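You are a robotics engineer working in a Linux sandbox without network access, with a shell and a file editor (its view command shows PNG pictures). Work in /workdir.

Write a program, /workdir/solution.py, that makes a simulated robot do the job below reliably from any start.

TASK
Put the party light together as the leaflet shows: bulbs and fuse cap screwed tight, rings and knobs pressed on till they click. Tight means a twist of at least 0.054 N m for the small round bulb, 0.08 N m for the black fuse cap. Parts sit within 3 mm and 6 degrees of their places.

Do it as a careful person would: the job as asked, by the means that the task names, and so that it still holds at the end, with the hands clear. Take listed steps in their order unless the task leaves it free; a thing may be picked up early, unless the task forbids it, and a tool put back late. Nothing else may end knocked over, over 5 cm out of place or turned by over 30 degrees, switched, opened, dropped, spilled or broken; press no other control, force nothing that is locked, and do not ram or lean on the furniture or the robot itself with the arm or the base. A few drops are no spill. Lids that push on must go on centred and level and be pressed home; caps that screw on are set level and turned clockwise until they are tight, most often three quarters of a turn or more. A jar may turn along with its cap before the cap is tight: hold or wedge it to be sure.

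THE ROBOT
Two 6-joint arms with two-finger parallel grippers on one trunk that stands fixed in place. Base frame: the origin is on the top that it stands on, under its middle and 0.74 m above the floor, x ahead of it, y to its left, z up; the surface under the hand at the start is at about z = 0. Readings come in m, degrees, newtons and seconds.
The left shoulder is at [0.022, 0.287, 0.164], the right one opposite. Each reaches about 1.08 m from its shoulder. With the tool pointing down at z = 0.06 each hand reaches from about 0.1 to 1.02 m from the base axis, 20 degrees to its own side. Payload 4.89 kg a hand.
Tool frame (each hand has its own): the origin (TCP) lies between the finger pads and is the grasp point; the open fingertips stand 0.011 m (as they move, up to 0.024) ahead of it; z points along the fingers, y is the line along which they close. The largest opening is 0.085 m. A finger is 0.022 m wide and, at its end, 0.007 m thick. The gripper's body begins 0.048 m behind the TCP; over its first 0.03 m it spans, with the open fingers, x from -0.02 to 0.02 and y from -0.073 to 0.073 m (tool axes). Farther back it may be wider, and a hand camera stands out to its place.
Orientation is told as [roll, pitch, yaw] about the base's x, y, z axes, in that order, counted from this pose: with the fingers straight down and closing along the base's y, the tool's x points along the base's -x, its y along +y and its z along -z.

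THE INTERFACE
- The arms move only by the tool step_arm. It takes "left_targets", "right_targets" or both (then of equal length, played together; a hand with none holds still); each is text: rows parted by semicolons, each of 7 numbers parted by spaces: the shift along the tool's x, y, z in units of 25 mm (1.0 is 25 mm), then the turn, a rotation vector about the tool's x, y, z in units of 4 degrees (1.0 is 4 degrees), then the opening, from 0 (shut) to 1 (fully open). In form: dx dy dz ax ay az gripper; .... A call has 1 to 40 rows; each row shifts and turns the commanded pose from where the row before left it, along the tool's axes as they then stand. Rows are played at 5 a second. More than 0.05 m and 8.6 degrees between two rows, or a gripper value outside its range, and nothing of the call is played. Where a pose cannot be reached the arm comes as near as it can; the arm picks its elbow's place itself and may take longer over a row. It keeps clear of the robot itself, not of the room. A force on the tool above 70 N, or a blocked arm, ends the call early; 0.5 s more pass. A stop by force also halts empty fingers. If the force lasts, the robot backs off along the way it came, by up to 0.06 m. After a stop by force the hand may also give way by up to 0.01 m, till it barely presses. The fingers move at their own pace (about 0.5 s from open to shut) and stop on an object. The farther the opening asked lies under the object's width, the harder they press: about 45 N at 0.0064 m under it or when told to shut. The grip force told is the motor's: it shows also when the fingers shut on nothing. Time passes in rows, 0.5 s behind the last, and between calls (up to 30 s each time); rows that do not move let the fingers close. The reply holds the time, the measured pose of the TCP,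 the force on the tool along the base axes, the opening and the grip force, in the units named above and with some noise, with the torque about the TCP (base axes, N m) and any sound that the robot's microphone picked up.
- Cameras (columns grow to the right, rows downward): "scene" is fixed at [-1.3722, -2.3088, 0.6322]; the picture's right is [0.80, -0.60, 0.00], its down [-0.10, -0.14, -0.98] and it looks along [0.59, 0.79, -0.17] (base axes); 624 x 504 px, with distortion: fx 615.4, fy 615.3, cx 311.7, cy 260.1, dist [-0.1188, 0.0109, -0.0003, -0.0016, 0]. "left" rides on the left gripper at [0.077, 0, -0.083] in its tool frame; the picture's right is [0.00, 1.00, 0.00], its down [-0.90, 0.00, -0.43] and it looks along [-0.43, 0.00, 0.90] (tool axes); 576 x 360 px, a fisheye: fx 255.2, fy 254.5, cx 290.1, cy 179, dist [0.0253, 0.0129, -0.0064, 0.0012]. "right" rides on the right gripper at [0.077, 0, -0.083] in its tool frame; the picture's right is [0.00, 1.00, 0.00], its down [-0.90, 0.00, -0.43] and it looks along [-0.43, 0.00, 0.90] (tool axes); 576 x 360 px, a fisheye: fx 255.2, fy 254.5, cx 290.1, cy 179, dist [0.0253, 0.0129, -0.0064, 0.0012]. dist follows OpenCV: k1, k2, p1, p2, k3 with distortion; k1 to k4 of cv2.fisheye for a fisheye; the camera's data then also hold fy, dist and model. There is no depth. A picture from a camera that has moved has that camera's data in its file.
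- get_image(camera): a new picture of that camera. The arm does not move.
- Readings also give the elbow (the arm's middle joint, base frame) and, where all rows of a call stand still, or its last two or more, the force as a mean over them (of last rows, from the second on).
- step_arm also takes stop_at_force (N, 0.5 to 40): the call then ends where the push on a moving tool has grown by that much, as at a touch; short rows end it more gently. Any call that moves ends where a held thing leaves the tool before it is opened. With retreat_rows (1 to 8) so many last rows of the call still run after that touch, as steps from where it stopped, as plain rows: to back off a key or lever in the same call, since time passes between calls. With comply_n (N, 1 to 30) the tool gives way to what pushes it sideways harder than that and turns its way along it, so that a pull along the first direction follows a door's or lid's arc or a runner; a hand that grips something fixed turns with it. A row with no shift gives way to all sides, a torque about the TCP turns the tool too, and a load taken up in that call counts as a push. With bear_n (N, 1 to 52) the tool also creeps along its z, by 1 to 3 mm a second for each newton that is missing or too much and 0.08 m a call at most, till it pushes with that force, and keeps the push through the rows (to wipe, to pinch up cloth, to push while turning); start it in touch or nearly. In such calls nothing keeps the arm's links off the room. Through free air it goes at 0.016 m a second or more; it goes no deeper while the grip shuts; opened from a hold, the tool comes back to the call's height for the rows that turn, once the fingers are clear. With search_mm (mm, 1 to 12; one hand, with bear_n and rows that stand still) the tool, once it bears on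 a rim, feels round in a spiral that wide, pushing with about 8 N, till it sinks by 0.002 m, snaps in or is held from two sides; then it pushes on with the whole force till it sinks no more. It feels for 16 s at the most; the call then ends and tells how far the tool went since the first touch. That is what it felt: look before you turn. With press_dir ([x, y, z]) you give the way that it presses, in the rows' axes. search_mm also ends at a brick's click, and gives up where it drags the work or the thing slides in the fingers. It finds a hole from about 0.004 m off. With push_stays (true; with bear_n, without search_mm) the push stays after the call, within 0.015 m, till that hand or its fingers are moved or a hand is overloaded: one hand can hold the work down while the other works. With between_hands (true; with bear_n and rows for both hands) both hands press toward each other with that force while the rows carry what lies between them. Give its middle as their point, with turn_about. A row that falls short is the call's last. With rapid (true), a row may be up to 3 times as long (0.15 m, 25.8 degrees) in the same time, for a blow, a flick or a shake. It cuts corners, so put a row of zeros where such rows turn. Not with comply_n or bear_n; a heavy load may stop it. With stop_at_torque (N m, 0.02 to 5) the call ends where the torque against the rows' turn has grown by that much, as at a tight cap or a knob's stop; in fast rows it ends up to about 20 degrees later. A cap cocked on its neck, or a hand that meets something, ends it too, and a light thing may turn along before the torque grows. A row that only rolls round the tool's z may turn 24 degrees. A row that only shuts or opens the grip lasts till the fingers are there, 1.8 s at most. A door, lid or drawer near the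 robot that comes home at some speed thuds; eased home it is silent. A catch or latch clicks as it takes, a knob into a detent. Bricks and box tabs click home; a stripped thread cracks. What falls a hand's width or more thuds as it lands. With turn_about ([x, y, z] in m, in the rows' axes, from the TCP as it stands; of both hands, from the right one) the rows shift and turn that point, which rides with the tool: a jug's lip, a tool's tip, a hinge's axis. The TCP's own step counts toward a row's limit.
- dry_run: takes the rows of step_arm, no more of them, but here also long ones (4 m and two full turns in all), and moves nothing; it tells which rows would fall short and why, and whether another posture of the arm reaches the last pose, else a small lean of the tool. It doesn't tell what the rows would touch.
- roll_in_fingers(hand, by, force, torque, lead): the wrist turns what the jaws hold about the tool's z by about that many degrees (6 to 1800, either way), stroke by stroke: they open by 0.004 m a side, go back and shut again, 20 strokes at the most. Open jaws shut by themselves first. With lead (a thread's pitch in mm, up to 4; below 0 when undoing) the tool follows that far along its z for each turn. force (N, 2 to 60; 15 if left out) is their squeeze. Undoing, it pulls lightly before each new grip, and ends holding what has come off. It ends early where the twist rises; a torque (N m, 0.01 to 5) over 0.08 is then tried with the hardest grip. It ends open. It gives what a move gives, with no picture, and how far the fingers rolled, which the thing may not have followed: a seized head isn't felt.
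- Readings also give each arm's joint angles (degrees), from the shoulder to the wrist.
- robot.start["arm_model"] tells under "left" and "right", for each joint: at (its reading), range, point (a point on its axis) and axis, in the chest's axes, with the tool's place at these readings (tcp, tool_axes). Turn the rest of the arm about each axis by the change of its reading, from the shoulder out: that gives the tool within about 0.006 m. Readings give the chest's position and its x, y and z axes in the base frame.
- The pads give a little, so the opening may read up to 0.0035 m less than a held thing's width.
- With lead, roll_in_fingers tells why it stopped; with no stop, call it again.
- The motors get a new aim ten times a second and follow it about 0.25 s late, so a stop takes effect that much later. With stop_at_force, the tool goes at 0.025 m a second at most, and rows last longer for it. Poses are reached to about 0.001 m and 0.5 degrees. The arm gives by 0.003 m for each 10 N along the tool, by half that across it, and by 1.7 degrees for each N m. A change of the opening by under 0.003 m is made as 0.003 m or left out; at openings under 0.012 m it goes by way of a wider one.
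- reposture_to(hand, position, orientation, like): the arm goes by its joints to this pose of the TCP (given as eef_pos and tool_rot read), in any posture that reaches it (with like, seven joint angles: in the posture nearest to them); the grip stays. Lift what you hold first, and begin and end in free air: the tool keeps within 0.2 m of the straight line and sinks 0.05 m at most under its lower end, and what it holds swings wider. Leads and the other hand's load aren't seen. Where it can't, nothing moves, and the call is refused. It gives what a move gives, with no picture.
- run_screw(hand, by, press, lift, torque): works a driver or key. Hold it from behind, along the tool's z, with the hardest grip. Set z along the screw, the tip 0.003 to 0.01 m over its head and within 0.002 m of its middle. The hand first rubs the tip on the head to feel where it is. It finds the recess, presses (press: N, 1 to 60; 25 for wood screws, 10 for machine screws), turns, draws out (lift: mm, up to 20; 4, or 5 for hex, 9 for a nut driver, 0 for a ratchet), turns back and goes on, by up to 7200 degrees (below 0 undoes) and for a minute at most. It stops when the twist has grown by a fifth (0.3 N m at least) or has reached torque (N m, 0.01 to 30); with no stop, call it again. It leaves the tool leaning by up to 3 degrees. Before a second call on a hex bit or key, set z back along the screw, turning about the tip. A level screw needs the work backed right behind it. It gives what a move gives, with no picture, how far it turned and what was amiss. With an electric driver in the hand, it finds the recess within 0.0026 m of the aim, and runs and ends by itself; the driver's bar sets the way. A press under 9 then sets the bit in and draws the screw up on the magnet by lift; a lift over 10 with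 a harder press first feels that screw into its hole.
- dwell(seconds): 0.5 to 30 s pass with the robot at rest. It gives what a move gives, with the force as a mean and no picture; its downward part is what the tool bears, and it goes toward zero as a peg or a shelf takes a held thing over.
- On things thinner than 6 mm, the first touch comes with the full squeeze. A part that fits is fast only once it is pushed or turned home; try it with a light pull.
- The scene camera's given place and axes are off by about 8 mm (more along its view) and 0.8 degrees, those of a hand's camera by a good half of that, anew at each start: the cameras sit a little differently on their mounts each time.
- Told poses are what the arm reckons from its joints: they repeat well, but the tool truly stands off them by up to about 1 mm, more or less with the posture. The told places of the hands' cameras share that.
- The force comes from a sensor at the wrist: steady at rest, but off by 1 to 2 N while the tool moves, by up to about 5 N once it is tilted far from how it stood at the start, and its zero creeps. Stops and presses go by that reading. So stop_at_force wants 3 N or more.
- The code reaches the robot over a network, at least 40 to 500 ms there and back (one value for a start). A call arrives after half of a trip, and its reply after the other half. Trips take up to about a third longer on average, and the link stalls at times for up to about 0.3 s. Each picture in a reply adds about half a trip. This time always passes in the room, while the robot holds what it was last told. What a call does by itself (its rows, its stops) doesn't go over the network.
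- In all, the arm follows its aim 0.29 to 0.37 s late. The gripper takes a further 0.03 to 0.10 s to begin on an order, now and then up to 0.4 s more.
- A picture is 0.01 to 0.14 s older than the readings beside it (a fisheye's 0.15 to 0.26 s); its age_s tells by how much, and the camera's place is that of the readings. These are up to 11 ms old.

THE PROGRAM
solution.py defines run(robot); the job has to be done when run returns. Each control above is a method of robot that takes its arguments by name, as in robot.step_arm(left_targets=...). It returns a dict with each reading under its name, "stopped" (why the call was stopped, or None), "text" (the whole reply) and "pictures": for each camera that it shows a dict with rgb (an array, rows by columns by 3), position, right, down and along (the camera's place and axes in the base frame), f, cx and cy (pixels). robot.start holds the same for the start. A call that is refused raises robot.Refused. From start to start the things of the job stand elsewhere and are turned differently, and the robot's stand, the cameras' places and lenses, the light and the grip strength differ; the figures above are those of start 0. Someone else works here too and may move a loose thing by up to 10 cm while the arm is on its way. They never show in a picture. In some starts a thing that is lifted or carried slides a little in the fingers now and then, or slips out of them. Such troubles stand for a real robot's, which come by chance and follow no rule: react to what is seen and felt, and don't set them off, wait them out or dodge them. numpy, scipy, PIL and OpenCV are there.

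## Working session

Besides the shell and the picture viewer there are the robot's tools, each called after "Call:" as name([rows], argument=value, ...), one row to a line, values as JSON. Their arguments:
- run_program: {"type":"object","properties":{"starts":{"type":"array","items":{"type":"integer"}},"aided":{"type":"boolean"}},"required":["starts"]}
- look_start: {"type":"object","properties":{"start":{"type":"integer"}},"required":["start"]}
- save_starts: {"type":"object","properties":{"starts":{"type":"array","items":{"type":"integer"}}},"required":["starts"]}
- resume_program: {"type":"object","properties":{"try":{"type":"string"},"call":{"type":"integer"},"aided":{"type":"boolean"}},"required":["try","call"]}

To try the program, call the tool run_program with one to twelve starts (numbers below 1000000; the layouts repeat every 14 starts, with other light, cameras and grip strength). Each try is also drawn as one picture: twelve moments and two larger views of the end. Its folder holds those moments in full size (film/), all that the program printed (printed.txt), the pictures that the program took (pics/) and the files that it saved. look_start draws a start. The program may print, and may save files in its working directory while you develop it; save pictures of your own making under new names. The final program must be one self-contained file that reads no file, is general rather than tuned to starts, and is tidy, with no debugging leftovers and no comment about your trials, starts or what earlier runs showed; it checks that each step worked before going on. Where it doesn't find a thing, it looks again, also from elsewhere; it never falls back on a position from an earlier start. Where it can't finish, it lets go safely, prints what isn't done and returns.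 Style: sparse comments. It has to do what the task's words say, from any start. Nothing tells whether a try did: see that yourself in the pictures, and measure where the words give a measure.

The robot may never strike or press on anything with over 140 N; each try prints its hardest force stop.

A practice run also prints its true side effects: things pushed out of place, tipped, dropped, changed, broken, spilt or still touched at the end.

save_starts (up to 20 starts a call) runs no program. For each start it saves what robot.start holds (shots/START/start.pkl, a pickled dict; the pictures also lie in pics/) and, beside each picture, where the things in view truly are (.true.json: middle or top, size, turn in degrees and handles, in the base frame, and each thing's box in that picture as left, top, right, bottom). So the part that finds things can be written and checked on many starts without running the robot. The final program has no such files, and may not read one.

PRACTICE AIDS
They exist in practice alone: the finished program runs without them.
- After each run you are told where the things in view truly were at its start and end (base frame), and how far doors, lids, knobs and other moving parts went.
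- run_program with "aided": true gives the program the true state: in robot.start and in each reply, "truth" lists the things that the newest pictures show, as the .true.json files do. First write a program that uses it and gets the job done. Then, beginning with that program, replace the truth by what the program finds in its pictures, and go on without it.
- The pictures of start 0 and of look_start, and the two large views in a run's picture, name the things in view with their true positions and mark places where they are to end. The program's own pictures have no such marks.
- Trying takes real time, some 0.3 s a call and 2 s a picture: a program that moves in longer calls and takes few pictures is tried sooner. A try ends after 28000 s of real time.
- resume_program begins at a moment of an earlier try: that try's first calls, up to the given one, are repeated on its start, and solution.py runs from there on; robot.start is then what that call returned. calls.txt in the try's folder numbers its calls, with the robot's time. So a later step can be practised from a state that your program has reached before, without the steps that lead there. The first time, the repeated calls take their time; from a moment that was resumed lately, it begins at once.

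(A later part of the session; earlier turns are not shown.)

Call:
run_program(starts=[174,175,176,177,178,179,180,181,182,183,184,185])

```text
start 174: the program ran to its end; ended at 1793 s after 846 calls; force stops 0; side effects: none; picture: runs/038_start174/film.png
truly, at the start (base frame, m): party light case middle [0.305, 0.14, 0.039], turned -90.0 degrees; lamp reflector middle [0.18, 0.184, 0.007], turned -155.0 degrees; red lamp dome middle [0.357, 0.407, 0.026], turned -106.0 degrees; lamp reflector middle [0.068, 0.305, 0.007], turned -91.0 degrees; yellow lamp dome middle [0.425, 0.506, 0.026], turned 27.0 degrees; lamp reflector middle [0.177, 0.109, 0.007], turned -65.0 degrees; green lamp dome middle [0.185, 0.508, 0.026], turned 95.0 degrees; lamp reflector middle [0.177, 0.423, 0.007], turned -144.0 degrees; blue lamp dome middle [0.326, 0.582, 0.026], turned 12.0 degrees; cartridge fuse middle [0.244, -0.279, 0.021], turned -104.0 degrees; small round bulb middle [0.178, 0.033, 0.01], turned -45.0 degrees; chrome dome ring middle [0.447, 0.082, 0.007], turned 114.0 degrees; small round bulb middle [0.374, -0.155, 0.01], turned -108.0 degrees; chrome dome ring middle [0.383, -0.225, 0.007], turned -79.0 degrees; small round bulb middle [0.473, -0.207, 0.01], turned 135.0 degrees; chrome dome ring middle [0.444, -0.123, 0.007], turned 15.0 degrees
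truly, at the end (base frame, m): party light case middle [0.305, 0.14, 0.039], turned -90.0 degrees; red lamp dome middle [0.332, 0.272, 0.09], turned -76.0 degrees; yellow lamp dome middle [0.333, 0.183, 0.09], turned 27.0 degrees; green lamp dome middle [0.332, 0.096, 0.09], turned 5.0 degrees; blue lamp dome middle [0.332, 0.008, 0.09], turned -93.0 degrees; chrome dome ring middle [0.332, 0.271, 0.065], turned -171.0 degrees; chrome dome ring middle [0.332, 0.183, 0.065], turned -49.0 degrees; chrome dome ring middle [0.331, 0.007, 0.065], turned 45.0 degrees; chrome dome ring middle [0.332, 0.095, 0.065], turned -51.0 degrees; cream control knob middle [0.259, 0.2, 0.069], turned 122.0 degrees; cream control knob middle [0.259, 0.272, 0.069], turned -155.0 degrees; black fuse cap middle [0.258, 0.008, 0.084], turned -10.0 degrees; insulating tape middle [0.6, -0.39, 0.01], turned -90.0 degrees
left 0 sim 1792.5 real 2856

start 175: the program ran to its end; ended at 2398 s after 953 calls; force stops 0; side effects: none; picture: runs/038_start175/film.png
truly, at the start (base frame, m): party light case middle [0.281, 0.017, 0.039], turned 169.0 degrees; lamp reflector middle [0.195, 0.396, 0.007], turned 150.0 degrees; red lamp dome middle [0.365, 0.329, 0.026], turned 118.0 degrees; lamp reflector middle [0.186, 0.47, 0.007], turned -55.0 degrees; yellow lamp dome middle [0.374, 0.224, 0.026], turned 62.0 degrees; lamp reflector middle [0.217, 0.173, 0.007], turned 107.0 degrees; green lamp dome middle [0.427, 0.436, 0.026], turned 92.0 degrees; lamp reflector middle [0.445, 0.373, 0.007], turned -174.0 degrees; blue lamp dome middle [0.291, 0.225, 0.026], turned 20.0 degrees; cartridge fuse middle [0.223, -0.341, 0.021], turned -90.0 degrees; small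 round bulb middle [0.351, -0.499, 0.01], turned -112.0 degrees; chrome dome ring middle [0.508, -0.26, 0.007], turned -101.0 degrees; small round bulb middle [0.31, -0.173, 0.01], turned -51.0 degrees; chrome dome ring middle [0.249, -0.439, 0.007], turned -24.0 degrees; small round bulb middle [0.39, -0.385, 0.01], turned 2.0 degrees; chrome dome ring middle [0.034, -0.095, 0.007], turned 166.0 degrees
truly, at the end (base frame, m): party light case middle [0.28, 0.015, 0.039], turned 169.0 degrees; red lamp dome middle [0.404, -0.037, 0.09], turned 74.0 degrees; yellow lamp dome middle [0.318, -0.02, 0.09], turned 2.0 degrees; green lamp dome middle [0.231, -0.003, 0.09], turned -75.0 degrees; blue lamp dome middle [0.145, 0.013, 0.09], turned 95.0 degrees; cartridge fuse middle [0.159, 0.085, 0.074], turned -59.0 degrees; chrome dome ring middle [0.405, -0.036, 0.065], turned -130.0 degrees; chrome dome ring middle [0.318, -0.02, 0.065], turned 68.0 degrees; chrome dome ring middle [0.145, 0.013, 0.065], turned -164.0 degrees; chrome dome ring middle [0.232, -0.003, 0.065], turned 110.0 degrees; cream control knob middle [0.418, 0.036, 0.069], turned 99.0 degrees; cream control knob middle [0.347, 0.049, 0.069], turned -72.0 degrees; black fuse cap middle [0.159, 0.085, 0.084], turned -162.0 degrees; insulating tape middle [0.6, -0.49, 0.01], turned -90.0 degrees; dish soap middle [0.65, -0.38, 0.113], turned -102.0 degrees
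left 0 sim 2398.2 real 3606

start 176: the program ran to its end; ended at 1877 s after 841 calls; force stops 0; side effects: none; picture: runs/038_start176/film.png
truly, at the start (base frame, m): party light case middle [0.288, -0.012, 0.039], turned -92.0 degrees; lamp reflector middle [0.399, 0.306, 0.007], turned -175.0 degrees; red lamp dome middle [0.399, 0.474, 0.026], turned 86.0 degrees; lamp reflector middle [0.266, 0.304, 0.007], turned 178.0 degrees; yellow lamp dome middle [0.019, 0.151, 0.026], turned -148.0 degrees; lamp reflector middle [0.306, 0.224, 0.007], turned -150.0 degrees; green lamp dome middle [0.215, 0.411, 0.026], turned 98.0 degrees; lamp reflector middle [0.155, 0.089, 0.007], turned 123.0 degrees; blue lamp dome middle [0.434, 0.014, 0.026], turned -166.0 degrees; cartridge fuse middle [0.183, -0.446, 0.021], turned -81.0 degrees; small round bulb middle [0.384, -0.432, 0.01], turned -175.0 degrees; chrome dome ring middle [0.307, -0.266, 0.007], turned -91.0 degrees; small round bulb middle [0.272, -0.436, 0.01], turned 51.0 degrees; chrome dome ring middle [0.503, -0.286, 0.007], turned -80.0 degrees; small round bulb middle [0.137, -0.029, 0.01], turned -10.0 degrees; chrome dome ring middle [0.41, -0.26, 0.007], turned -82.0 degrees
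truly, at the end (base frame, m): party light case middle [0.289, -0.012, 0.039], turned -92.0 degrees; red lamp dome middle [0.321, 0.119, 0.09], turned 177.0 degrees; yellow lamp dome middle [0.318, 0.031, 0.09], turned -118.0 degrees; green lamp dome middle [0.315, -0.056, 0.09], turned -82.0 degrees; blue lamp dome middle [0.312, -0.145, 0.09], turned 180.0 degrees; cartridge fuse middle [0.183, -0.446, 0.021], turned -81.0 degrees; chrome dome ring middle [0.315, -0.057, 0.065], turned 176.0 degrees; chrome dome ring middle [0.321, 0.119, 0.065], turned 40.0 degrees; chrome dome ring middle [0.318, 0.031, 0.065], turned -37.0 degrees; chrome dome ring middle [0.312, -0.145, 0.065], turned 153.0 degrees; cream control knob middle [0.065, -0.087, 0.009], turned -120.0 degrees; cream control knob middle [0.456, -0.38, 0.009], turned -22.0 degrees; black fuse cap middle [0.441, -0.162, 0.012], turned 142.0 degrees; insulating tape middle [0.6, -0.54, 0.01], turned -90.0 degrees; wire basket middle [0.6, 0.43, 0.075], turned -86.0 degrees; dish soap middle [0.65, -0.43, 0.113], turned -102.0 degrees
  return _methods._mean(a, axis=axis, dtype=dtype,
  ret = ret.dtype.type(ret / rcount)
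Stopped: the fuse doesn't go in. Not done: fuse, cap, knob, knob
left 4 sim 1877.0 real 2414

start 177: the program ran to its end; ended at 1569 s after 733 calls; force stops 0; side effects: none; picture: runs/038_start177/film.png
truly, at the start (base frame, m): party light case middle [0.305, 0.14, 0.039], turned -90.0 degrees; lamp reflector middle [0.294, 0.515, 0.007], turned -39.0 degrees; red lamp dome middle [0.422, 0.6, 0.026], turned 69.0 degrees; lamp reflector middle [0.428, 0.461, 0.007], turned 104.0 degrees; yellow lamp dome middle [0.333, 0.408, 0.026], turned -70.0 degrees; lamp reflector middle [0.112, 0.232, 0.007], turned -29.0 degrees; green lamp dome middle [0.131, 0.578, 0.026], turned -80.0 degrees; lamp reflector middle [0.17, 0.385, 0.007], turned 73.0 degrees; blue lamp dome middle [0.442, 0.277, 0.026], turned 95.0 degrees; cartridge fuse middle [0.216, -0.309, 0.021], turned -91.0 degrees; small round bulb middle [0.096, 0.153, 0.01], turned 177.0 degrees; chrome dome ring middle [0.585, -0.135, 0.007], turned 73.0 degrees; small round bulb middle [0.335, -0.27, 0.01], turned 148.0 degrees; chrome dome ring middle [0.452, -0.129, 0.007], turned -122.0 degrees; small round bulb middle [0.071, 0.093, 0.01], turned -23.0 degrees; chrome dome ring middle [0.328, -0.125, 0.007], turned -154.0 degrees
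truly, at the end (base frame, m): party light case middle [0.305, 0.14, 0.039], turned -90.0 degrees; red lamp dome middle [0.333, 0.272, 0.09], turned 83.0 degrees; yellow lamp dome middle [0.332, 0.184, 0.09], turned -114.0 degrees; blue lamp dome middle [0.332, 0.009, 0.09], turned 64.0 degrees; chrome dome ring middle [0.332, 0.272, 0.065], turned 118.0 degrees; chrome dome ring middle [0.332, 0.096, 0.065], turned -180.0 degrees; chrome dome ring middle [0.331, 0.008, 0.065], turned -140.0 degrees; chrome dome ring middle [0.332, 0.184, 0.065], turned -69.0 degrees; cream control knob middle [0.259, 0.272, 0.069], turned 129.0 degrees; black fuse cap middle [0.258, 0.008, 0.084], turned -113.0 degrees; insulating tape middle [0.6, -0.39, 0.01], turned -90.0 degrees
left 0 sim 1568.8 real 2519

start 178: the program ran to its end; ended at 1805 s after 864 calls; force stops 0; side effects: none; picture: runs/038_start178/film.png
truly, at the start (base frame, m): party light case middle [0.316, 0.11, 0.039], turned -91.0 degrees; lamp reflector middle [0.072, 0.207, 0.007], turned -97.0 degrees; red lamp dome middle [0.23, 0.464, 0.026], turned 47.0 degrees; lamp reflector middle [0.219, 0.363, 0.007], turned -112.0 degrees; yellow lamp dome middle [0.038, 0.293, 0.026], turned 95.0 degrees; lamp reflector middle [0.337, 0.363, 0.007], turned 70.0 degrees; green lamp dome middle [0.411, 0.504, 0.026], turned 60.0 degrees; lamp reflector middle [0.239, 0.537, 0.007], turned 86.0 degrees; blue lamp dome middle [0.461, 0.118, 0.026], turned -40.0 degrees; cartridge fuse middle [0.225, -0.34, 0.021], turned -90.0 degrees; small round bulb middle [0.289, -0.27, 0.01], turned 80.0 degrees; chrome dome ring middle [0.146, 0.12, 0.007], turned -91.0 degrees; small round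 bulb middle [0.315, -0.362, 0.01], turned 43.0 degrees; chrome dome ring middle [0.52, -0.177, 0.007], turned 11.0 degrees; chrome dome ring middle [0.308, -0.146, 0.007], turned 100.0 degrees; small round bulb middle [0.115, -0.038, 0.01], turned 110.0 degrees
truly, at the end (base frame, m): party light case middle [0.316, 0.11, 0.039], turned -91.0 degrees; red lamp dome middle [0.346, 0.241, 0.09], turned 135.0 degrees; yellow lamp dome middle [0.345, 0.152, 0.09], turned 21.0 degrees; green lamp dome middle [0.343, 0.066, 0.09], turned 0.0 degrees; blue lamp dome middle [0.341, -0.022, 0.09], turned -54.0 degrees; cartridge fuse middle [0.268, -0.021, 0.074], turned 30.0 degrees; chrome dome ring middle [0.344, 0.153, 0.065], turned -2.0 degrees; chrome dome ring middle [0.346, 0.241, 0.065], turned 48.0 degrees; chrome dome ring middle [0.342, 0.065, 0.065], turned 12.0 degrees; chrome dome ring middle [0.34, -0.023, 0.065], turned 147.0 degrees; cream control knob middle [0.274, 0.243, 0.069], turned 170.0 degrees; cream control knob middle [0.272, 0.171, 0.069], turned -158.0 degrees; insulating tape middle [0.6, -0.44, 0.01], turned -90.0 degrees
left 0 sim 1804.4 real 2974

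start 179: the program ran to its end; ended at 2570 s after 1006 calls; force stops 0; side effects: none; picture: runs/038_start179/film.png
truly, at the start (base frame, m): party light case middle [0.305, 0.04, 0.039], turned -90.0 degrees; lamp reflector middle [0.46, 0.058, 0.007], turned -103.0 degrees; red lamp dome middle [0.323, 0.492, 0.026], turned 80.0 degrees; yellow lamp dome middle [0.408, 0.344, 0.026], turned 171.0 degrees; lamp reflector middle [0.207, 0.485, 0.007], turned 9.0 degrees; green lamp dome middle [0.458, 0.153, 0.026], turned -120.0 degrees; lamp reflector middle [0.451, 0.258, 0.007], turned 102.0 degrees; cartridge fuse middle [0.218, -0.381, 0.021], turned -88.0 degrees; small round bulb middle [0.501, -0.336, 0.01], turned 10.0 degrees; chrome dome ring middle [0.146, 0.006, 0.007], turned -127.0 degrees; small round bulb middle [0.391, -0.331, 0.01], turned 52.0 degrees; chrome dome ring middle [0.306, -0.227, 0.007], turned -54.0 degrees; small round bulb middle [0.498, -0.399, 0.01], turned -56.0 degrees; chrome dome ring middle [0.406, -0.235, 0.007], turned 151.0 degrees; small round bulb middle [0.408, -0.516, 0.01], turned 144.0 degrees; chrome dome ring middle [0.503, -0.233, 0.007], turned 60.0 degrees
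truly, at the end (base frame, m): party light case middle [0.305, 0.04, 0.039], turned -90.0 degrees; red lamp dome middle [0.333, 0.171, 0.09], turned 79.0 degrees; yellow lamp dome middle [0.333, 0.084, 0.09], turned 126.0 degrees; green lamp dome middle [0.333, -0.004, 0.09], turned 165.0 degrees; blue lamp dome middle [0.333, -0.092, 0.09], turned -77.0 degrees; chrome dome ring middle [0.332, 0.172, 0.065], turned 161.0 degrees; chrome dome ring middle [0.332, -0.092, 0.065], turned -9.0 degrees; chrome dome ring middle [0.332, 0.084, 0.065], turned 91.0 degrees; chrome dome ring middle [0.332, -0.004, 0.065], turned 121.0 degrees; cream control knob middle [0.259, 0.172, 0.069], turned 122.0 degrees; cream control knob middle [0.259, 0.1, 0.069], turned -1.0 degrees; black fuse cap middle [0.259, -0.092, 0.084], turned 129.0 degrees; wire basket middle [0.6, 0.48, 0.075], turned -86.0 degrees; insulating tape middle [0.6, -0.49, 0.01], turned -90.0 degrees; dish soap middle [0.65, -0.38, 0.113], turned -102.0 degrees
left 0 sim 2569.9 real 3947

start 180: the program ran to its end; ended at 1897 s after 867 calls; force stops 0; side effects: none; picture: runs/038_start180/film.png
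truly, at the start (base frame, m): party light case middle [0.296, 0.047, 0.039], turned -91.0 degrees; lamp reflector middle [0.339, 0.361, 0.007], turned 163.0 degrees; red lamp dome middle [0.273, 0.451, 0.026], turned -89.0 degrees; lamp reflector middle [0.085, 0.304, 0.007], turned -158.0 degrees; yellow lamp dome middle [0.467, 0.208, 0.026], turned -92.0 degrees; lamp reflector middle [0.193, 0.397, 0.007], turned 155.0 degrees; green lamp dome middle [0.174, 0.52, 0.026], turned 137.0 degrees; lamp reflector middle [0.154, 0.09, 0.007], turned -84.0 degrees; blue lamp dome middle [0.431, 0.468, 0.026], turned 12.0 degrees; cartridge fuse middle [0.223, -0.395, 0.021], turned -91.0 degrees; small round bulb middle [0.452, -0.008, 0.01], turned 88.0 degrees; chrome dome ring middle [0.361, -0.25, 0.007], turned -17.0 degrees; small round bulb middle [0.53, -0.326, 0.01], turned 5.0 degrees; chrome dome ring middle [0.448, -0.512, 0.007], turned -100.0 degrees; small round bulb middle [0.118, 0.026, 0.01], turned 14.0 degrees; chrome dome ring middle [0.496, -0.234, 0.007], turned 139.0 degrees
truly, at the end (base frame, m): party light case middle [0.296, 0.047, 0.039], turned -91.0 degrees; red lamp dome middle [0.326, 0.179, 0.09], turned -60.0 degrees; yellow lamp dome middle [0.324, 0.091, 0.09], turned -60.0 degrees; green lamp dome middle [0.322, 0.003, 0.09], turned 37.0 degrees; blue lamp dome middle [0.321, -0.085, 0.09], turned -61.0 degrees; chrome dome ring middle [0.324, 0.091, 0.065], turned 25.0 degrees; chrome dome ring middle [0.326, 0.179, 0.065], turned -10.0 degrees; chrome dome ring middle [0.322, 0.003, 0.065], turned 109.0 degrees; chrome dome ring middle [0.32, -0.085, 0.065], turned -151.0 degrees; cream control knob middle [0.251, 0.108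, 0.069], turned 4.0 degrees; cream control knob middle [0.253, 0.18, 0.069], turned -41.0 degrees; black fuse cap middle [0.247, -0.084, 0.084], turned 64.0 degrees; wire basket middle [0.6, 0.48, 0.075], turned -86.0 degrees
left 0 sim 1896.6 real 2996

start 181: the program ran to its end; ended at 1590 s after 698 calls; force stops 0; side effects: none; picture: runs/038_start181/film.png
truly, at the start (base frame, m): party light case middle [0.305, 0.14, 0.039], turned -90.0 degrees; lamp reflector middle [0.294, 0.393, 0.007], turned -156.0 degrees; red lamp dome middle [0.149, 0.256, 0.026], turned 106.0 degrees; lamp reflector middle [0.176, 0.167, 0.007], turned -56.0 degrees; yellow lamp dome middle [0.372, 0.56, 0.026], turned 19.0 degrees; lamp reflector middle [0.131, 0.561, 0.007], turned -155.0 degrees; green lamp dome middle [0.305, 0.643, 0.026], turned -94.0 degrees; lamp reflector middle [0.388, 0.452, 0.007], turned 78.0 degrees; blue lamp dome middle [0.408, 0.372, 0.026], turned 150.0 degrees; cartridge fuse middle [0.278, -0.311, 0.021], turned -80.0 degrees; small round bulb middle [0.126, -0.192, 0.01], turned -142.0 degrees; chrome dome ring middle [0.519, -0.279, 0.007], turned -25.0 degrees; small round bulb middle [0.06, -0.099, 0.01], turned -72.0 degrees; chrome dome ring middle [0.377, -0.172, 0.007], turned -84.0 degrees; small round bulb middle [0.145, -0.039, 0.01], turned 135.0 degrees; chrome dome ring middle [0.149, 0.071, 0.007], turned -132.0 degrees
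truly, at the end (base frame, m): party light case middle [0.304, 0.139, 0.039], turned -91.0 degrees; red lamp dome middle [0.333, 0.27, 0.09], turned 91.0 degrees; yellow lamp dome middle [0.332, 0.182, 0.09], turned 4.0 degrees; green lamp dome middle [0.33, 0.095, 0.09], turned 132.0 degrees; blue lamp dome middle [0.329, 0.007, 0.09], turned 91.0 degrees; chrome dome ring middle [0.331, 0.183, 0.065], turned 20.0 degrees; chrome dome ring middle [0.333, 0.271, 0.065], turned -39.0 degrees; chrome dome ring middle [0.33, 0.095, 0.065], turned -147.0 degrees; chrome dome ring middle [0.329, 0.007, 0.065], turned 168.0 degrees; cream control knob middle [0.26, 0.272, 0.069], turned 164.0 degrees; cream control knob middle [0.259, 0.2, 0.069], turned 19.0 degrees; black fuse cap middle [0.256, 0.008, 0.084], turned -177.0 degrees; wire basket middle [0.6, 0.58, 0.075], turned -86.0 degrees
left 0 sim 1590.3 real 2586

start 182: the program ran to its end; ended at 1932 s after 813 calls; force stops 0; side effects: none; picture: runs/038_start182/film.png
truly, at the start (base frame, m): party light case middle [0.353, -0.007, 0.039], turned -91.0 degrees; lamp reflector middle [0.296, 0.43, 0.007], turned -86.0 degrees; red lamp dome middle [0.013, 0.198, 0.026], turned -86.0 degrees; lamp reflector middle [0.151, 0.114, 0.007], turned 126.0 degrees; yellow lamp dome middle [0.398, 0.278, 0.026], turned -11.0 degrees; lamp reflector middle [0.222, 0.222, 0.007], turned -121.0 degrees; green lamp dome middle [0.193, 0.348, 0.026], turned -37.0 degrees; lamp reflector middle [0.348, 0.359, 0.007], turned 133.0 degrees; blue lamp dome middle [0.311, 0.266, 0.026], turned 170.0 degrees; cartridge fuse middle [0.228, -0.436, 0.021], turned -90.0 degrees; small round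 bulb middle [0.218, -0.045, 0.01], turned -107.0 degrees; chrome dome ring middle [0.162, 0.036, 0.007], turned -94.0 degrees; small round bulb middle [0.348, -0.246, 0.01], turned -153.0 degrees; small round bulb middle [0.145, -0.526, 0.01], turned 56.0 degrees; chrome dome ring middle [0.358, -0.503, 0.007], turned -81.0 degrees; small round bulb middle [0.157, -0.326, 0.01], turned 144.0 degrees
truly, at the end (base frame, m): party light case middle [0.352, -0.007, 0.039], turned -91.0 degrees; red lamp dome middle [0.383, 0.123, 0.09], turned 50.0 degrees; yellow lamp dome middle [0.381, 0.036, 0.09], turned -41.0 degrees; green lamp dome middle [0.378, -0.051, 0.09], turned -97.0 degrees; blue lamp dome middle [0.376, -0.139, 0.09], turned 120.0 degrees; cartridge fuse middle [0.303, -0.138, 0.074], turned 90.0 degrees; chrome dome ring middle [0.383, 0.124, 0.065], turned -5.0 degrees; chrome dome ring middle [0.378, -0.052, 0.065], turned -120.0 degrees; chrome dome ring middle [0.38, 0.036, 0.065], turned 10.0 degrees; chrome dome ring middle [0.376, -0.14, 0.065], turned -149.0 degrees; cream control knob middle [0.308, 0.054, 0.069], turned -82.0 degrees; cream control knob middle [0.31, 0.126, 0.069], turned -125.0 degrees; black fuse cap middle [0.303, -0.138, 0.084], turned -132.0 degrees; insulating tape middle [0.6, -0.54, 0.01], turned -90.0 degrees; dish soap middle [0.65, -0.43, 0.113], turned -102.0 degrees; bulb block middle [0.227, -0.336, 0.008], turned -90.0 degrees
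left 0 sim 1931.8 real 2967

start 183: the program ran to its end; ended at 1765 s after 787 calls; force stops 0; side effects: none; picture: runs/038_start183/film.png
truly, at the start (base frame, m): party light case middle [0.229, 0.139, 0.039], turned 1.0 degrees; lamp reflector middle [0.4, 0.588, 0.007], turned -132.0 degrees; red lamp dome middle [0.317, 0.35, 0.026], turned 106.0 degrees; lamp reflector middle [0.269, 0.494, 0.007], turned -24.0 degrees; yellow lamp dome middle [0.309, 0.646, 0.026], turned -16.0 degrees; lamp reflector middle [0.191, 0.386, 0.007], turned -3.0 degrees; green lamp dome middle [0.211, 0.565, 0.026], turned 100.0 degrees; lamp reflector middle [0.122, 0.314, 0.007], turned 150.0 degrees; blue lamp dome middle [0.403, 0.355, 0.026], turned -87.0 degrees; cartridge fuse middle [0.163, -0.259, 0.021], turned -94.0 degrees; small round bulb middle [0.406, -0.138, 0.01], turned 171.0 degrees; chrome dome ring middle [0.563, -0.234, 0.007], turned 164.0 degrees; small round bulb middle [0.413, -0.01, 0.01], turned -160.0 degrees; chrome dome ring middle [0.298, -0.33, 0.007], turned 1.0 degrees; small round bulb middle [0.592, -0.153, 0.01], turned 76.0 degrees; chrome dome ring middle [0.303, -0.073, 0.007], turned -164.0 degrees
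truly, at the end (base frame, m): party light case middle [0.229, 0.14, 0.039], turned 1.0 degrees; red lamp dome middle [0.097, 0.166, 0.09], turned -164.0 degrees; yellow lamp dome middle [0.186, 0.167, 0.09], turned 30.0 degrees; green lamp dome middle [0.273, 0.168, 0.09], turned -79.0 degrees; blue lamp dome middle [0.361, 0.168, 0.09], turned -128.0 degrees; chrome dome ring middle [0.185, 0.166, 0.065], turned -56.0 degrees; chrome dome ring middle [0.361, 0.168, 0.065], turned 60.0 degrees; chrome dome ring middle [0.097, 0.165, 0.065], turned -28.0 degrees; chrome dome ring middle [0.273, 0.167, 0.065], turned 55.0 degrees; cream control knob middle [0.098, 0.092, 0.069], turned 139.0 degrees; cream control knob middle [0.17, 0.093, 0.069], turned 179.0 degrees; black fuse cap middle [0.362, 0.095, 0.084], turned -78.0 degrees; wire basket middle [0.6, 0.58, 0.075], turned -86.0 degrees
left 0 sim 1764.5 real 2852

start 184: the program ran to its end; ended at 1861 s after 717 calls; force stops 0; side effects: none; picture: runs/038_start184/film.png
truly, at the start (base frame, m): party light case middle [0.301, -0.058, 0.039], turned -89.0 degrees; lamp reflector middle [0.424, 0.403, 0.007], turned 143.0 degrees; red lamp dome middle [0.125, 0.229, 0.026], turned -58.0 degrees; lamp reflector middle [0.226, 0.237, 0.007], turned 55.0 degrees; yellow lamp dome middle [0.416, 0.266, 0.026], turned 65.0 degrees; lamp reflector middle [0.422, -0.01, 0.007], turned -8.0 degrees; green lamp dome middle [0.129, -0.014, 0.026], turned 174.0 degrees; lamp reflector middle [0.11, 0.074, 0.007], turned -20.0 degrees; blue lamp dome middle [0.261, 0.377, 0.026], turned -11.0 degrees; cartridge fuse middle [0.215, -0.478, 0.021], turned -87.0 degrees; small round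 bulb middle [0.419, -0.316, 0.01], turned 69.0 degrees; chrome dome ring middle [0.132, -0.567, 0.007], turned -52.0 degrees; small round bulb middle [0.351, -0.288, 0.01], turned 146.0 degrees; chrome dome ring middle [0.341, -0.382, 0.007], turned 12.0 degrees; small round bulb middle [0.56, -0.327, 0.01], turned -130.0 degrees; chrome dome ring middle [0.473, -0.557, 0.007], turned -178.0 degrees
truly, at the end (base frame, m): party light case middle [0.301, -0.058, 0.039], turned -89.0 degrees; lamp reflector middle [0.329, -0.19, 0.071], turned 67.0 degrees; red lamp dome middle [0.327, 0.074, 0.09], turned -59.0 degrees; yellow lamp dome middle [0.328, -0.014, 0.09], turned 96.0 degrees; green lamp dome middle [0.329, -0.101, 0.09], turned 114.0 degrees; blue lamp dome middle [0.33, -0.189, 0.09], turned -104.0 degrees; cartridge fuse middle [0.256, -0.19, 0.074], turned 18.0 degrees; chrome dome ring middle [0.329, -0.19, 0.065], turned 44.0 degrees; small round bulb middle [0.329, -0.19, 0.085], turned 48.0 degrees; chrome dome ring middle [0.328, -0.102, 0.065], turned -169.0 degrees; cream control knob middle [0.254, 0.002, 0.069], turned 179.0 degrees; cream control knob middle [0.253, 0.074, 0.069], turned -134.0 degrees; black fuse cap middle [0.256, -0.19, 0.084], turned 14.0 degrees; insulating tape middle [0.6, -0.59, 0.01], turned -90.0 degrees; dish soap middle [0.65, -0.48, 0.113], turned -102.0 degrees; bulb block middle [0.209, -0.378, 0.008], turned -87.0 degrees
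left 0 sim 1860.8 real 2861

start 185: the program ran to its end; ended at 2413 s after 875 calls; force stops 0; side effects: none; picture: runs/038_start185/film.png
truly, at the start (base frame, m): party light case middle [0.328, 0.051, 0.039], turned -90.0 degrees; lamp reflector middle [0.235, 0.463, 0.007], turned -43.0 degrees; red lamp dome middle [0.178, 0.338, 0.026], turned 72.0 degrees; lamp reflector middle [0.144, 0.145, 0.007], turned 175.0 degrees; yellow lamp dome middle [0.35, 0.446, 0.026], turned -107.0 degrees; lamp reflector middle [0.163, 0.528, 0.007], turned -27.0 degrees; green lamp dome middle [0.056, 0.115, 0.026], turned -14.0 degrees; lamp reflector middle [0.291, 0.34, 0.007], turned -75.0 degrees; blue lamp dome middle [0.425, 0.315, 0.026], turned -101.0 degrees; cartridge fuse middle [0.218, -0.403, 0.021], turned -89.0 degrees; small round bulb middle [0.12, -0.065, 0.01], turned 77.0 degrees; chrome dome ring middle [0.446, -0.302, 0.007], turned -125.0 degrees; small round bulb middle [0.211, 0.155, 0.01], turned -37.0 degrees; chrome dome ring middle [0.271, -0.496, 0.007], turned -67.0 degrees; small round bulb middle [0.195, 0.04, 0.01], turned 108.0 degrees; chrome dome ring middle [0.389, -0.199, 0.007], turned -176.0 degrees
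truly, at the end (base frame, m): party light case middle [0.329, 0.052, 0.039], turned -89.0 degrees; red lamp dome middle [0.355, 0.184, 0.09], turned 28.0 degrees; yellow lamp dome middle [0.356, 0.096, 0.09], turned -107.0 degrees; green lamp dome middle [0.356, 0.009, 0.09], turned -44.0 degrees; blue lamp dome middle [0.358, -0.08, 0.09], turned -162.0 degrees; chrome dome ring middle [0.357, -0.08, 0.065], turned -94.0 degrees; chrome dome ring middle [0.356, 0.008, 0.065], turned -82.0 degrees; chrome dome ring middle [0.354, 0.184, 0.065], turned -162.0 degrees; chrome dome ring middle [0.355, 0.096, 0.065], turned -105.0 degrees; cream control knob middle [0.281, 0.183, 0.069], turned -130.0 degrees; cream control knob middle [0.282, 0.111, 0.069], turned 173.0 degrees; black fuse cap middle [0.284, -0.081, 0.084], turned -63.0 degrees; wire basket middle [0.6, 0.48, 0.075], turned -86.0 degrees
left 0 sim 2412.5 real 3394
```

```bash
cd /workdir; sed -n '/== fuse/,$p' runs/038_start176/notes.txt | grep -v "   dry\|      fuse tilt" | cut -c1-220 | head -90; grep -c "dry" runs/038_start176/notes.txt; sed -n 3p runs/038_start176/notes.txt | cut -c1-900
```

```text
== fuse None t=1283.1 call 450
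take fuse [ 0.153 -0.248  0.005] left (-60, 0)
   pic 124 take
   block [-0.5 -0.1 -3.5] 0.64
   glance [(array([-0.1, -0. ]), 0.5)]
   pic 125 take
   block [ 0.1  1.6 -0.9] 0.50
   glance [(array([0.2, 1.7]), 0.5)]
   grip 0.0 30.4
   pic 126 take
   block [-0.4  2.2 -0.1] 0.65
   glance [(array([-0.4,  2.2]), 0.5)]
   search fuse at [-0.0100332  0.1382078]
   pic 127 looks_at
   search fuse at [0.468 0.744]
   pic 128 looks_at
   search fuse at [0.076 0.024]
   pic 129 looks_at
   search fuse at [-0.052 -0.408]
   pic 130 looks_at
   search fuse at [-0.06  0.04]
   [477 step] left hand out of reach, approached as far as the arm can: row 1 (row 1: the arm would meet the other arm; short by 0.02 m and 0.0 degrees)
   search fuse at [0.172 0.448]
   pic 131 looks_at
   search fuse at [ 0.588 -0.544]
   pic 132 looks_at
   search fuse at [-0.052  0.416]
   pic 133 looks_at
   search fuse at [ 0.092 -0.32 ]
   pic 134 looks_at
   search fuse at [0.092 0.512]
   pic 135 looks_at
   search fuse at [0.06 0.32]
   pic 136 looks_at
   search fuse at [0.532 0.624]
   pic 137 looks_at
take fuse [ 0.153 -0.245  0.005] right (60, 12)
   pic 138 take
   block [-0.1 -4.2 -2.8] 0.63
   glance [(array([ 0.2, -4.1]), 0.5)]
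   pic 139 take
   block [ 0.4  0.3 -0.4] 0.72
   glance [(array([0.4, 0.3]), 0.5)]
   grip 0.0 29.0
   pic 140 take
   block [-0.  -0.1  0.5] 0.66
   glance [(array([-0.1, -0.1]), 0.5)]
take fuse [ 0.153 -0.249  0.005] right (75, 25)
   pic 141 take
   block [ 0.3  0.1 -1.7] 0.62
   glance [(array([0.4, 0.1]), 0.5)]
   pic 142 take
   block [-0.5 -0.1 -0.5] 0.71
   glance [(array([-0.4, -0.1]), 0.5)]
   grip 0.0 30.6
   pic 143 take
   block [ 0.4 -0.1 -0.5] 0.65
   glance [(array([ 0.4, -0.1]), 0.5)]
take fuse [ 0.154 -0.249  0.005] left (-75, 12)
   pic 144 take
   block [0.2 0.5 2.2] 0.77
   glance [(array([-0. ,  0.4]), 0.5)]
   pic 145 take
   block [-0.1 -0.1 -0.7] 0.72
   glance [(array([-0. , -0.1]), 0.5)]
   grip 0.0 28.5
   pic 146 take
   block [-0.1  0.  -0.2] 0.77
   glance [(array([-0.1,  0. ]), 0.5)]
take fuse [ 0.154 -0.248  0.005] right (-120, -15)
   pic 147 take
   block [ 1.6  0.5 15.2] 0.38
   glance [(array([0.1, 0.2]), 0.5)]
   pic 148 take
   block [1.1 0.8 6.9] 0.23
   glance []
   pic 149 take
   block [-0.4 -0.4 -3.8] 0.37
   glance [(array([-0.1, -0.3]), 0.5)]
take fuse [ 0.154 -0.248  0.005] right (-105, -25)
   pic 150 take
   block [0.4 0.8 2. ] 0.41
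   glance [(array([0.2, 0.8]), 0.5)]
   pic 151 take
   block [ 0.8 -1.3  4.2] 0.33
   glance [(array([ 0.4, -1.4]), 0.5)]
   grip 0.0 30.7
   pic 152 take
   block [-0.9  0.7 -3.6] 0.40
   glance [(array([-0.5,  0.8]), 0.5)]
11
fuse(0.15,-0.25)0.50 cap(0.44,-0.16)0.96 blue dome(0.43,0.01)0.90 yellow dome(0.02,0.15)0.87 red dome(0.40,0.47)0.86 knob(0.46,-0.38)0.86 knob(0.07,-0.09)0.85 ring(0.43,-0.52)0.80 bulb(0.38,-0.42)0.79 ring(0.31,-0.27)0.76 green dome(0.22,0.41)0.75 ring(0.50,-0.29)0.74 reflector(0.27,0.30)0.72 ring(0.41,-0.26)0.67 bulb(0.34,-0.36)0.65 reflector(0.40,0.31)0.65 bulb(0.28,-0.44)0.63 bulb(0.13,-0.04)0.63 reflector(0.31,0.22)0.62 reflector(0.16,0.09)0.52 bulb(-0.01,0.14)0.32 doubts 12 news []
```

```bash
cd /workdir; cat tmp/summ.py; python3 tmp/summ.py 038 | cut -c1-260 | head -90
```

```text
import sys,re,glob
import numpy as np
def steps(f):
    cur=None
    for l in open(f):
        l=l.rstrip()
        if l.startswith('=='):
            if cur: yield cur
            cur=[l]
        elif cur is not None: cur.append(l)
    if cur: yield cur
def short(l):
    l=re.sub(r'np.float64|array|TRUE |believed ','',l); l=re.sub(r'\s+',' ',l).replace('[ ','[').replace(' ]',']').replace('tilt ','t').replace('the twist at the wrist rose to the torque asked for','T')
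    if l.startswith((' down',' felt')): l=l.split('[')[0]
    if 'doubts' in l: l='SURVEY '+l[l.index('doubts'):]
    return l.strip()
def odd(st):
    t='\n'.join(st)
    if t.count('take ')!=1+('bulb' in st[0] and t.count('lay down')==1) or 'LOST' in t or 'Trace' in t or t.count(' down ')>1 or 'search' in t or 'leant' in t or 'blocked' in t or t.count('touch z')>1 or t.count('felt')>1 or 'SWUNG' in t or t.count('seen [')>1 or 'no way' in t or re.search(r'case \[[^\]]*[^.\d]([3-9]|\d\d)\.[^\]]* \S+ +\S+ *\]',t) or re.search(r'(down|felt) -[2-9]',t) or re.search(r'seen \[.*\] 0\.[0-3]',t): return True
    for m in re.finditer(r'TRUE (hand|set|grip|fast) \[(.*?)\] tilt (\d+)',t):
        if np.abs(np.array(m[2].split(),float)[:2]).max()>2.4 or (m[1]!='grip' and int(m[3])>3): return True
    return False
if __name__=='__main__':
  for f in sorted(glob.glob(f'/workdir/runs/{sys.argv[1]}*/notes.txt')):
    print('#',f.split('/')[-2])
    for st in steps(f):
        if (len(sys.argv)>4 or odd(st)) and (len(sys.argv)<3 or re.search(sys.argv[2],st[0])):
            L=[short(l) for l in st if not re.match(r'\s+(pic|case|dry|glance \[\(|TRUE table|confirm|grip 0|\[\d+ )|calibration|      ',l) or 'leant' in l or 'blocked' in l]
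            L=[re.sub(r'search \w+ at .*','S',l) for l in L]
            print(' '.join(L).replace('S S','SS').replace('S S','SS')[:int(sys.argv[3]) if len(sys.argv)>3 else 700])
# 038_start174
== reflector red t=123.1 call 58 take reflector [0.069 0.304 0.] right (105, -15) glance [] take reflector [-0.014 0.296 0.] right (90, 0) seat (90,) down 0.0 seen [-0.3 -0.3] 0.74
== bulb green t=581.4 call 202 take bulb [0.153 -0.316 0.012] left (210, 0) take bulb [0.477 -0.203 0.012] left (0, -15) lay down at [0.167 -0.111 0.031] axis [0.84 0.49 0.22] tool [0.22 0.13 -0.97] take bulb [0.17 -0.11 0.012] right (0, 40) seat (-15,) down 3
== bulb blue t=843.4 call 262 take bulb [0.152 -0.316 0.012] left (195, 25) lay down at [0.154 -0.272 0.03] axis [-0.94 0.27 0.22] tool [-0.39 0.11 -0.91] take bulb [0.15 -0.27 0.012] left (0, 40) seat (-60,) down 4.1 felt 0.3 seen [-1.3 1.4] 0.68 rolled 1060.
# 038_start175
== reflector yellow t=198.5 call 78 S take reflector [0.196 0.396 0.] right (150, -15) seat (-60,) down 5.4 felt -0.2 seen [-0.8 1.5] 0.64
== reflector green t=289.7 call 104 S take reflector [0.216 0.173 0.] left (30, 0) seat (-120,) down 11.4 felt 0.0 seen [0.4 -0.] 0.64
== reflector blue t=349.9 call 127 S take reflector [0.444 0.373 0.] left (-30, 0) seat (-150,) down 11.1 felt -0.1 seen [0.1 0.9] 0.55
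== bulb red t=414.5 call 148 take bulb [0.343 -0.497 0.012] right (180, 0) lay down at [0.45 -0.451 0.03] axis [-0.49 0.84 0.22] tool [0. -0. -1.] take bulb [0.45 -0.45 0.012] right (0, 40) seat (-30,) down 0.5 seen [-0.8 1.2] 0.60 rolled 1060.0 None z 46.9 ro
== bulb green t=756.3 call 226 S take bulb [0.032 -0.204 0.012] left (0, 40) seat (-120,) down 3.7 felt 0.4 seen [-0.3 0.7] 0.56 rolled 1060.0 None z 48.0 rolled 8.0 T z 48.0
== bulb blue t=931.0 call 262 SSSSSSSSSSSSSSURVEY doubts 15 news [[0.4000000059604645, 0.5], [0.1599999964237213, 0.46000000834465027], [0.03999999910593033, -0.2199999988079071], [0.47999998927116394, 0.3799999952316284], [0.009999999776482582, -0.09000000357
== dome green t=1476.2 call 405 take green dome [0.395 0.5 0.] left (15, 0) seat (-135,) down 7.1 felt 6.9 felt 7.1 down 6.9 felt 7.0 felt 6.9 lay down at [0.33 -0.15 0.034] axis [-0. 0. 1.] tool [-0. 0. -1.] recognised green dome [0.331 -0.151 0.026] [0. 0. 1
# 038_start176
== fuse None t=1283.1 call 450 take fuse [0.153 -0.248 0.005] left (-60, 0) block [-0.5 -0.1 -3.5] 0.64 block [0.1 1.6 -0.9] 0.50 block [-0.4 2.2 -0.1] 0.65 SSSSSSSSSSSS take fuse [0.153 -0.245 0.005] right (60, 12) block [-0.1 -4.2 -2.8] 0.63 block [0.4 0.3 -
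# 038_start177
== reflector red t=115.7 call 58 take reflector [0.294 0.515 0.] left (60, 12) glance [] take reflector [0.348 0.582 0.] left (45, 0) seat (45,) down 12.5 felt 0.0 seen [-0.6 -0.7] 0.72
== bulb yellow t=433.1 call 171 take bulb [0.067 0.086 0.012] left (0, 0) lay down at [0.151 -0.049 0.031] axis [-0.48 -0.85 0.22] tool [0. 0. -1.] take bulb [0.15 -0.05 0.012] left (0, 40) seat (15,) down 4.1 felt 0.8 seen [-1.7 -0.1] 0.63 rolled 1047.0 T z 4
# 038_start178
== dome red t=890.1 call 261 take red dome [0.65 -0.341 0.] right (15, -15) glance [] SSS take red dome [0.183 0.378 0.] left (-30, 40) seat (60,) down -0.0 seen [-1.7 -2.4] 0.83
== knob None t=1659.0 call 546 take knob [0.175 -0.441 0.] right (0, 40) take knob [0.174 -0.442 0.] right (0, 40) seat (-150,) down 7.9 felt 3.2 seen [-0.5 0.3] 0.76 touch z 45.1 press 30 False z 44.7 press 42 True z 43.8
# 038_start179
== ring red t=1042.4 call 334 take ring [0.146 0.006 0.] right (-30, 0) glance [] take ring [0.095 -0.031 0.] right (135, 0) SWUNG 10 [1. 5. -1.] lay down at [0.45 0.282 0.022] axis [0. 0. 1.] tool [0. 0.17 -0.99] recognised ring [0.451 0.29 0.006] [0. 0. 1.] 
== ring blue t=1371.6 call 461 S recognised ring [0.054 -0.012 0.03] [-0.99 0.14 0.] 0.11 S recognised ring [0.086 0.515 0.03] [0.5 -0.87 0.] 0.28 SSS recognised ring [0.424 0.719 0.03] [0.17 -0.98 0.] 0.32 S recognised ring [-0.03 0.048 0.03] [0.09 -1. 0.] 0.
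== cap None t=2151.0 call 633 take cap [0.314 -0.438 0.] right (-30, 12) seat (30,) down 1.0 seen [-0.1 0.] 0.28 seen [0.3 -0.3] 0.31 rolled 1089.0 T z 45.3
== knob None t=2349.4 call 692 take knob [0.004 -0.206 0.] right (90, 12) seat (-15,) down 15.1 felt 9.3 felt 9.1 down 14.2 felt 9.1 felt 5.5 lay down at [0.152 0.07 0.031] axis [-0. -0. 1.] tool [-0.21 -0.01 -0.98] recognised knob [0.155 0.07 0.009] [0. 0. 1.
# 038_start180
== bulb yellow t=438.1 call 167 take bulb [0.46 -0.008 0.012] right (0, 0) lay down at [0.43 -0.15 0.03] axis [0.84 -0.49 0.22] tool [0. -0. -1.] take bulb [0.43 -0.15 0.012] right (-15, 33) seat (15,) down 4.1 felt 0.5 seen [0.6 0.4] 0.63 rolled 1060.0 None z
== bulb green t=596.2 call 212 take bulb [0.09 -0.29 0.012] right (180, 40) lay down at [0.494 -0.402 0.029] axis [-0.48 -0.85 0.22] tool [-0.32 -0.56 -0.76] take bulb [0.49 -0.41 0.012] right (0, 40) seat (-15,) down 0.5 seen [-0.5 0.1] 0.64 rolled 1050.0 Non
== dome yellow t=945.5 call 308 take yellow dome [0.467 0.21 0.] left (-15, -15) LOST 0.0415 at [0.4643 0.2098 0.0665] SURVEY doubts 14 news [[0.07000000029802322, 0.33000001311302185], [0.10000000149011612, 0.019999999552965164], [0.07999999821186066, -0.3100
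== ring red t=1294.3 call 442 take ring [0.496 -0.234 0.] right (0, 0) glance [] take ring [0.448 -0.512 0.] right (-45, 0) seat (45,) down 0.3 seen [-0.7 0.] 0.45 touch z 35.7 press 30 True z 35.3
== ring yellow t=1380.7 call 479 take ring [0.361 -0.25 0.] right (0, 0) seat (45,) down 32.9 felt 4.4 felt 0.1 seen [-0.8 -0.2] 0.53 touch z 35.9 press 30 True z 34.4
# 038_start181
== reflector blue t=245.2 call 115 S take reflector [0.174 0.167 0.] left (-15, 0) seat (-45,) down 12.0 felt -0.3 seen [-1.1 0.2] 0.56
# 038_start182
== bulb green t=604.4 call 191 take bulb [0.344 -0.239 0.012] right (180, 0) lay down at [0.49 -0.331 0.03] axis [-0.06 0.97 0.22] tool [-0. 0. -1.] take bulb [0.49 -0.33 0.012] right (0, 40) seat (-15,) down 4.2 felt 0.8 seen [1.2 -0.5] 0.57 rolled 1050.0 Non
== dome red t=904.2 call 265 take red dome [0.013 0.198 0.] right (75, 0) take red dome [0.013 0.199 0.] left (-90, 12) seat (45,) down -0.2 seen [-0.8 -0.8] 0.80
== dome green t=1033.8 call 316 take green dome [0.193 0.347 0.] right (105, 0) take green dome [0.192 0.349 0.] right (30, 12) seat (-30,) down 0.2 seen [-1. 0.] 0.84
== ring yellow t=1266.0 call 397 take ring [0.359 -0.503 0.] right (-45, 0) seat (45,) down -2.6 seen [-0.5 0.2] 0.51 touch z 35.4 press 30 True z 33.5
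== ring green t=1337.0 call 426 take ring [0.043 -0.301 0.] right (105, 40) SWUNG 55 [-1. -0. 0.] lay down at [0.493 -0.354 0.048] axis [0.5 -0.87 -0.] tool [0.04 -0.08 -1.] recognised ring [0.493 -0.348 0.03] [0.5 -0.87 0.] 0.65 take ring [0.49 -0.343 0.03] r
# 038_start183
== bulb blue t=791.2 call 233 take bulb [0.6 -0.156 0.012] right (45, -25) lay down at [0.447 -0.208 0.031] axis [0.91 0.35 0.22] tool [0.31 0.12 -0.94] take bulb [0.45 -0.21 0.012] right (0, 33) seat (30,) down 3.9 felt -0.1 seen [0.2 -1.1] 0.62 rolled 1060.0
== ring green t=1287.4 call 416 take ring [0.338 -0.18 0.] right (90, 0) seat (45,) down 33.2 felt 4.2 felt 0.3 seen [0. -1.] 0.43 touch z 35.1 press 30 True z 34.0
# 038_start184
== reflector blue t=319.3 call 116 S take reflector [0.423 0.403 0.] left (30, 0) seat (-45,) down -0.0 seen [0.2 0.2] 0.53
== bulb red t=368.7 call 136 take bulb [0.356 -0.28 0.012] right (15, 0) lay down at [0.49 -0.429 0.03] axis [-0.26 0.94 0.22] tool [-0. 0.01 -1.] take bulb [0.49 -0.43 0.012] right (0, 40) seat (90,) down -0.3 seen [-0.6 -1.7] 0.64 rolled 1053.0 T z 47.4
== bulb green t=698.7 call 210 take bulb [0.553 -0.321 0.012] right (180, 12) lay down at [0.491 -0.392 0.031] axis [-0.49 0.84 0.22] tool [-0.1 0.18 -0.98] take bulb [0.49 -0.39 0.012] right (0, 40) seat (-15,) down 4.8 felt 0.4 seen [-0.9 -0.5] 0.58 rolled 1
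# 038_start185
== bulb green t=634.1 call 188 S take bulb [0.127 -0.068 0.012] right (0, 40) seat (-15,) down 2.6 felt -1.2 seen [-1.5 0.4] 0.62 rolled 1060.0 None z 46.9 rolled 8.0 T z 46.9
== bulb blue t=787.1 call 220 SSSSSSSSSSSSSSSSSSSURVEY doubts 18 news [[0.03999999910593033, -0.2199999988079071], [0.15000000596046448, 0.5299999713897705], [-0.019999999552965164, -0.38999998569488525], [0.20999999344348907, 0.47999998927116394], [0.23000000
```

```bash
cd /workdir; cat tmp/rv.py; cat tmp/data.py | head -60
```

```text
from dev import *
import warnings; warnings.simplefilter('ignore')
G=load('kin.py','view.py','case.py','parts.py','find.py','space.py','arm.py','world.py','plan.py','job.py'); globals().update(G)
G['note']=lambda *a:None
def kept(run):
    out=[]
    with open(glob.glob(f'/workdir/runs/{run}*/views.pkl')[0],'rb') as f:
        while True:
            try: out.append(pickle.load(f))
            except EOFError: return out
def view(k):
    p=dict(k['picture']); p['rgb']=cv2.imdecode(p['rgb'],1)
    return View(p,k['tcp'],k['mount'],k['width'],k['capsules'])
def held(k): return k['held'] and Part(*k['held']).carried(k['pose'])
def crop(v,p,parts=(),half=70,sc=2,label=''):
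    u=v.project(p); x0,y0=int(u[0]-half),int(u[1]-half)
    im=cv2.getRectSubPix(np.clip(v.soft,0,255).astype(np.uint8)[...,::-1].copy(),(2*half,2*half),(x0+half-0.5,y0+half-0.5)); im=cv2.resize(im,None,fx=sc,fy=sc,interpolation=cv2.INTER_CUBIC)
    for q,col in zip(parts,((0,255,0),(0,0,255),(255,0,255))):
        pts,_,sh=q.outline(v.p)[:3]
        for w in v.project(pts[sh]): cv2.circle(im,(int(round((w[0]-x0+.5)*sc-.5)),int(round((w[1]-y0+.5)*sc-.5))),0,col,-1)
    cv2.putText(im,label,(2,12),0,0.4,(0,255,255)); return im
def sheet(out,cols,f='m1.png'):
    out=out+[out[0]*0]*(-len(out)%cols)
    cv2.imwrite(f,np.vstack([np.hstack(out[i:i+cols]) for i in range(0,len(out),cols)]))
from rv import *
NAMES = dict(reflector='reflector', bulb='bulb', dome='lamp dome', ring='dome ring', fuse='cartridge fuse', cap='fuse cap', knob='knob')
def truth_of(k,kind):
    tr=k.get('truth') or []
    if isinstance(tr,dict): tr=tr.get('things',[])
    return [t for t in tr if NAMES[kind] in t['name']]
def runs(pat='022'): return [d.split('/')[-1] for d in sorted(glob.glob(f'/workdir/runs/{pat}*'))]
def takes(pat='022'):
    """(run, glance, confirm, gripped or None, part as gripped)"""
    for r in runs(pat):
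        K=kept(r)
        for i,k in enumerate(K):
            if k['stage']=='gripped' and K[i-1]['stage']=='confirm': yield r,K[i-2],K[i-1],k,held(k)
```

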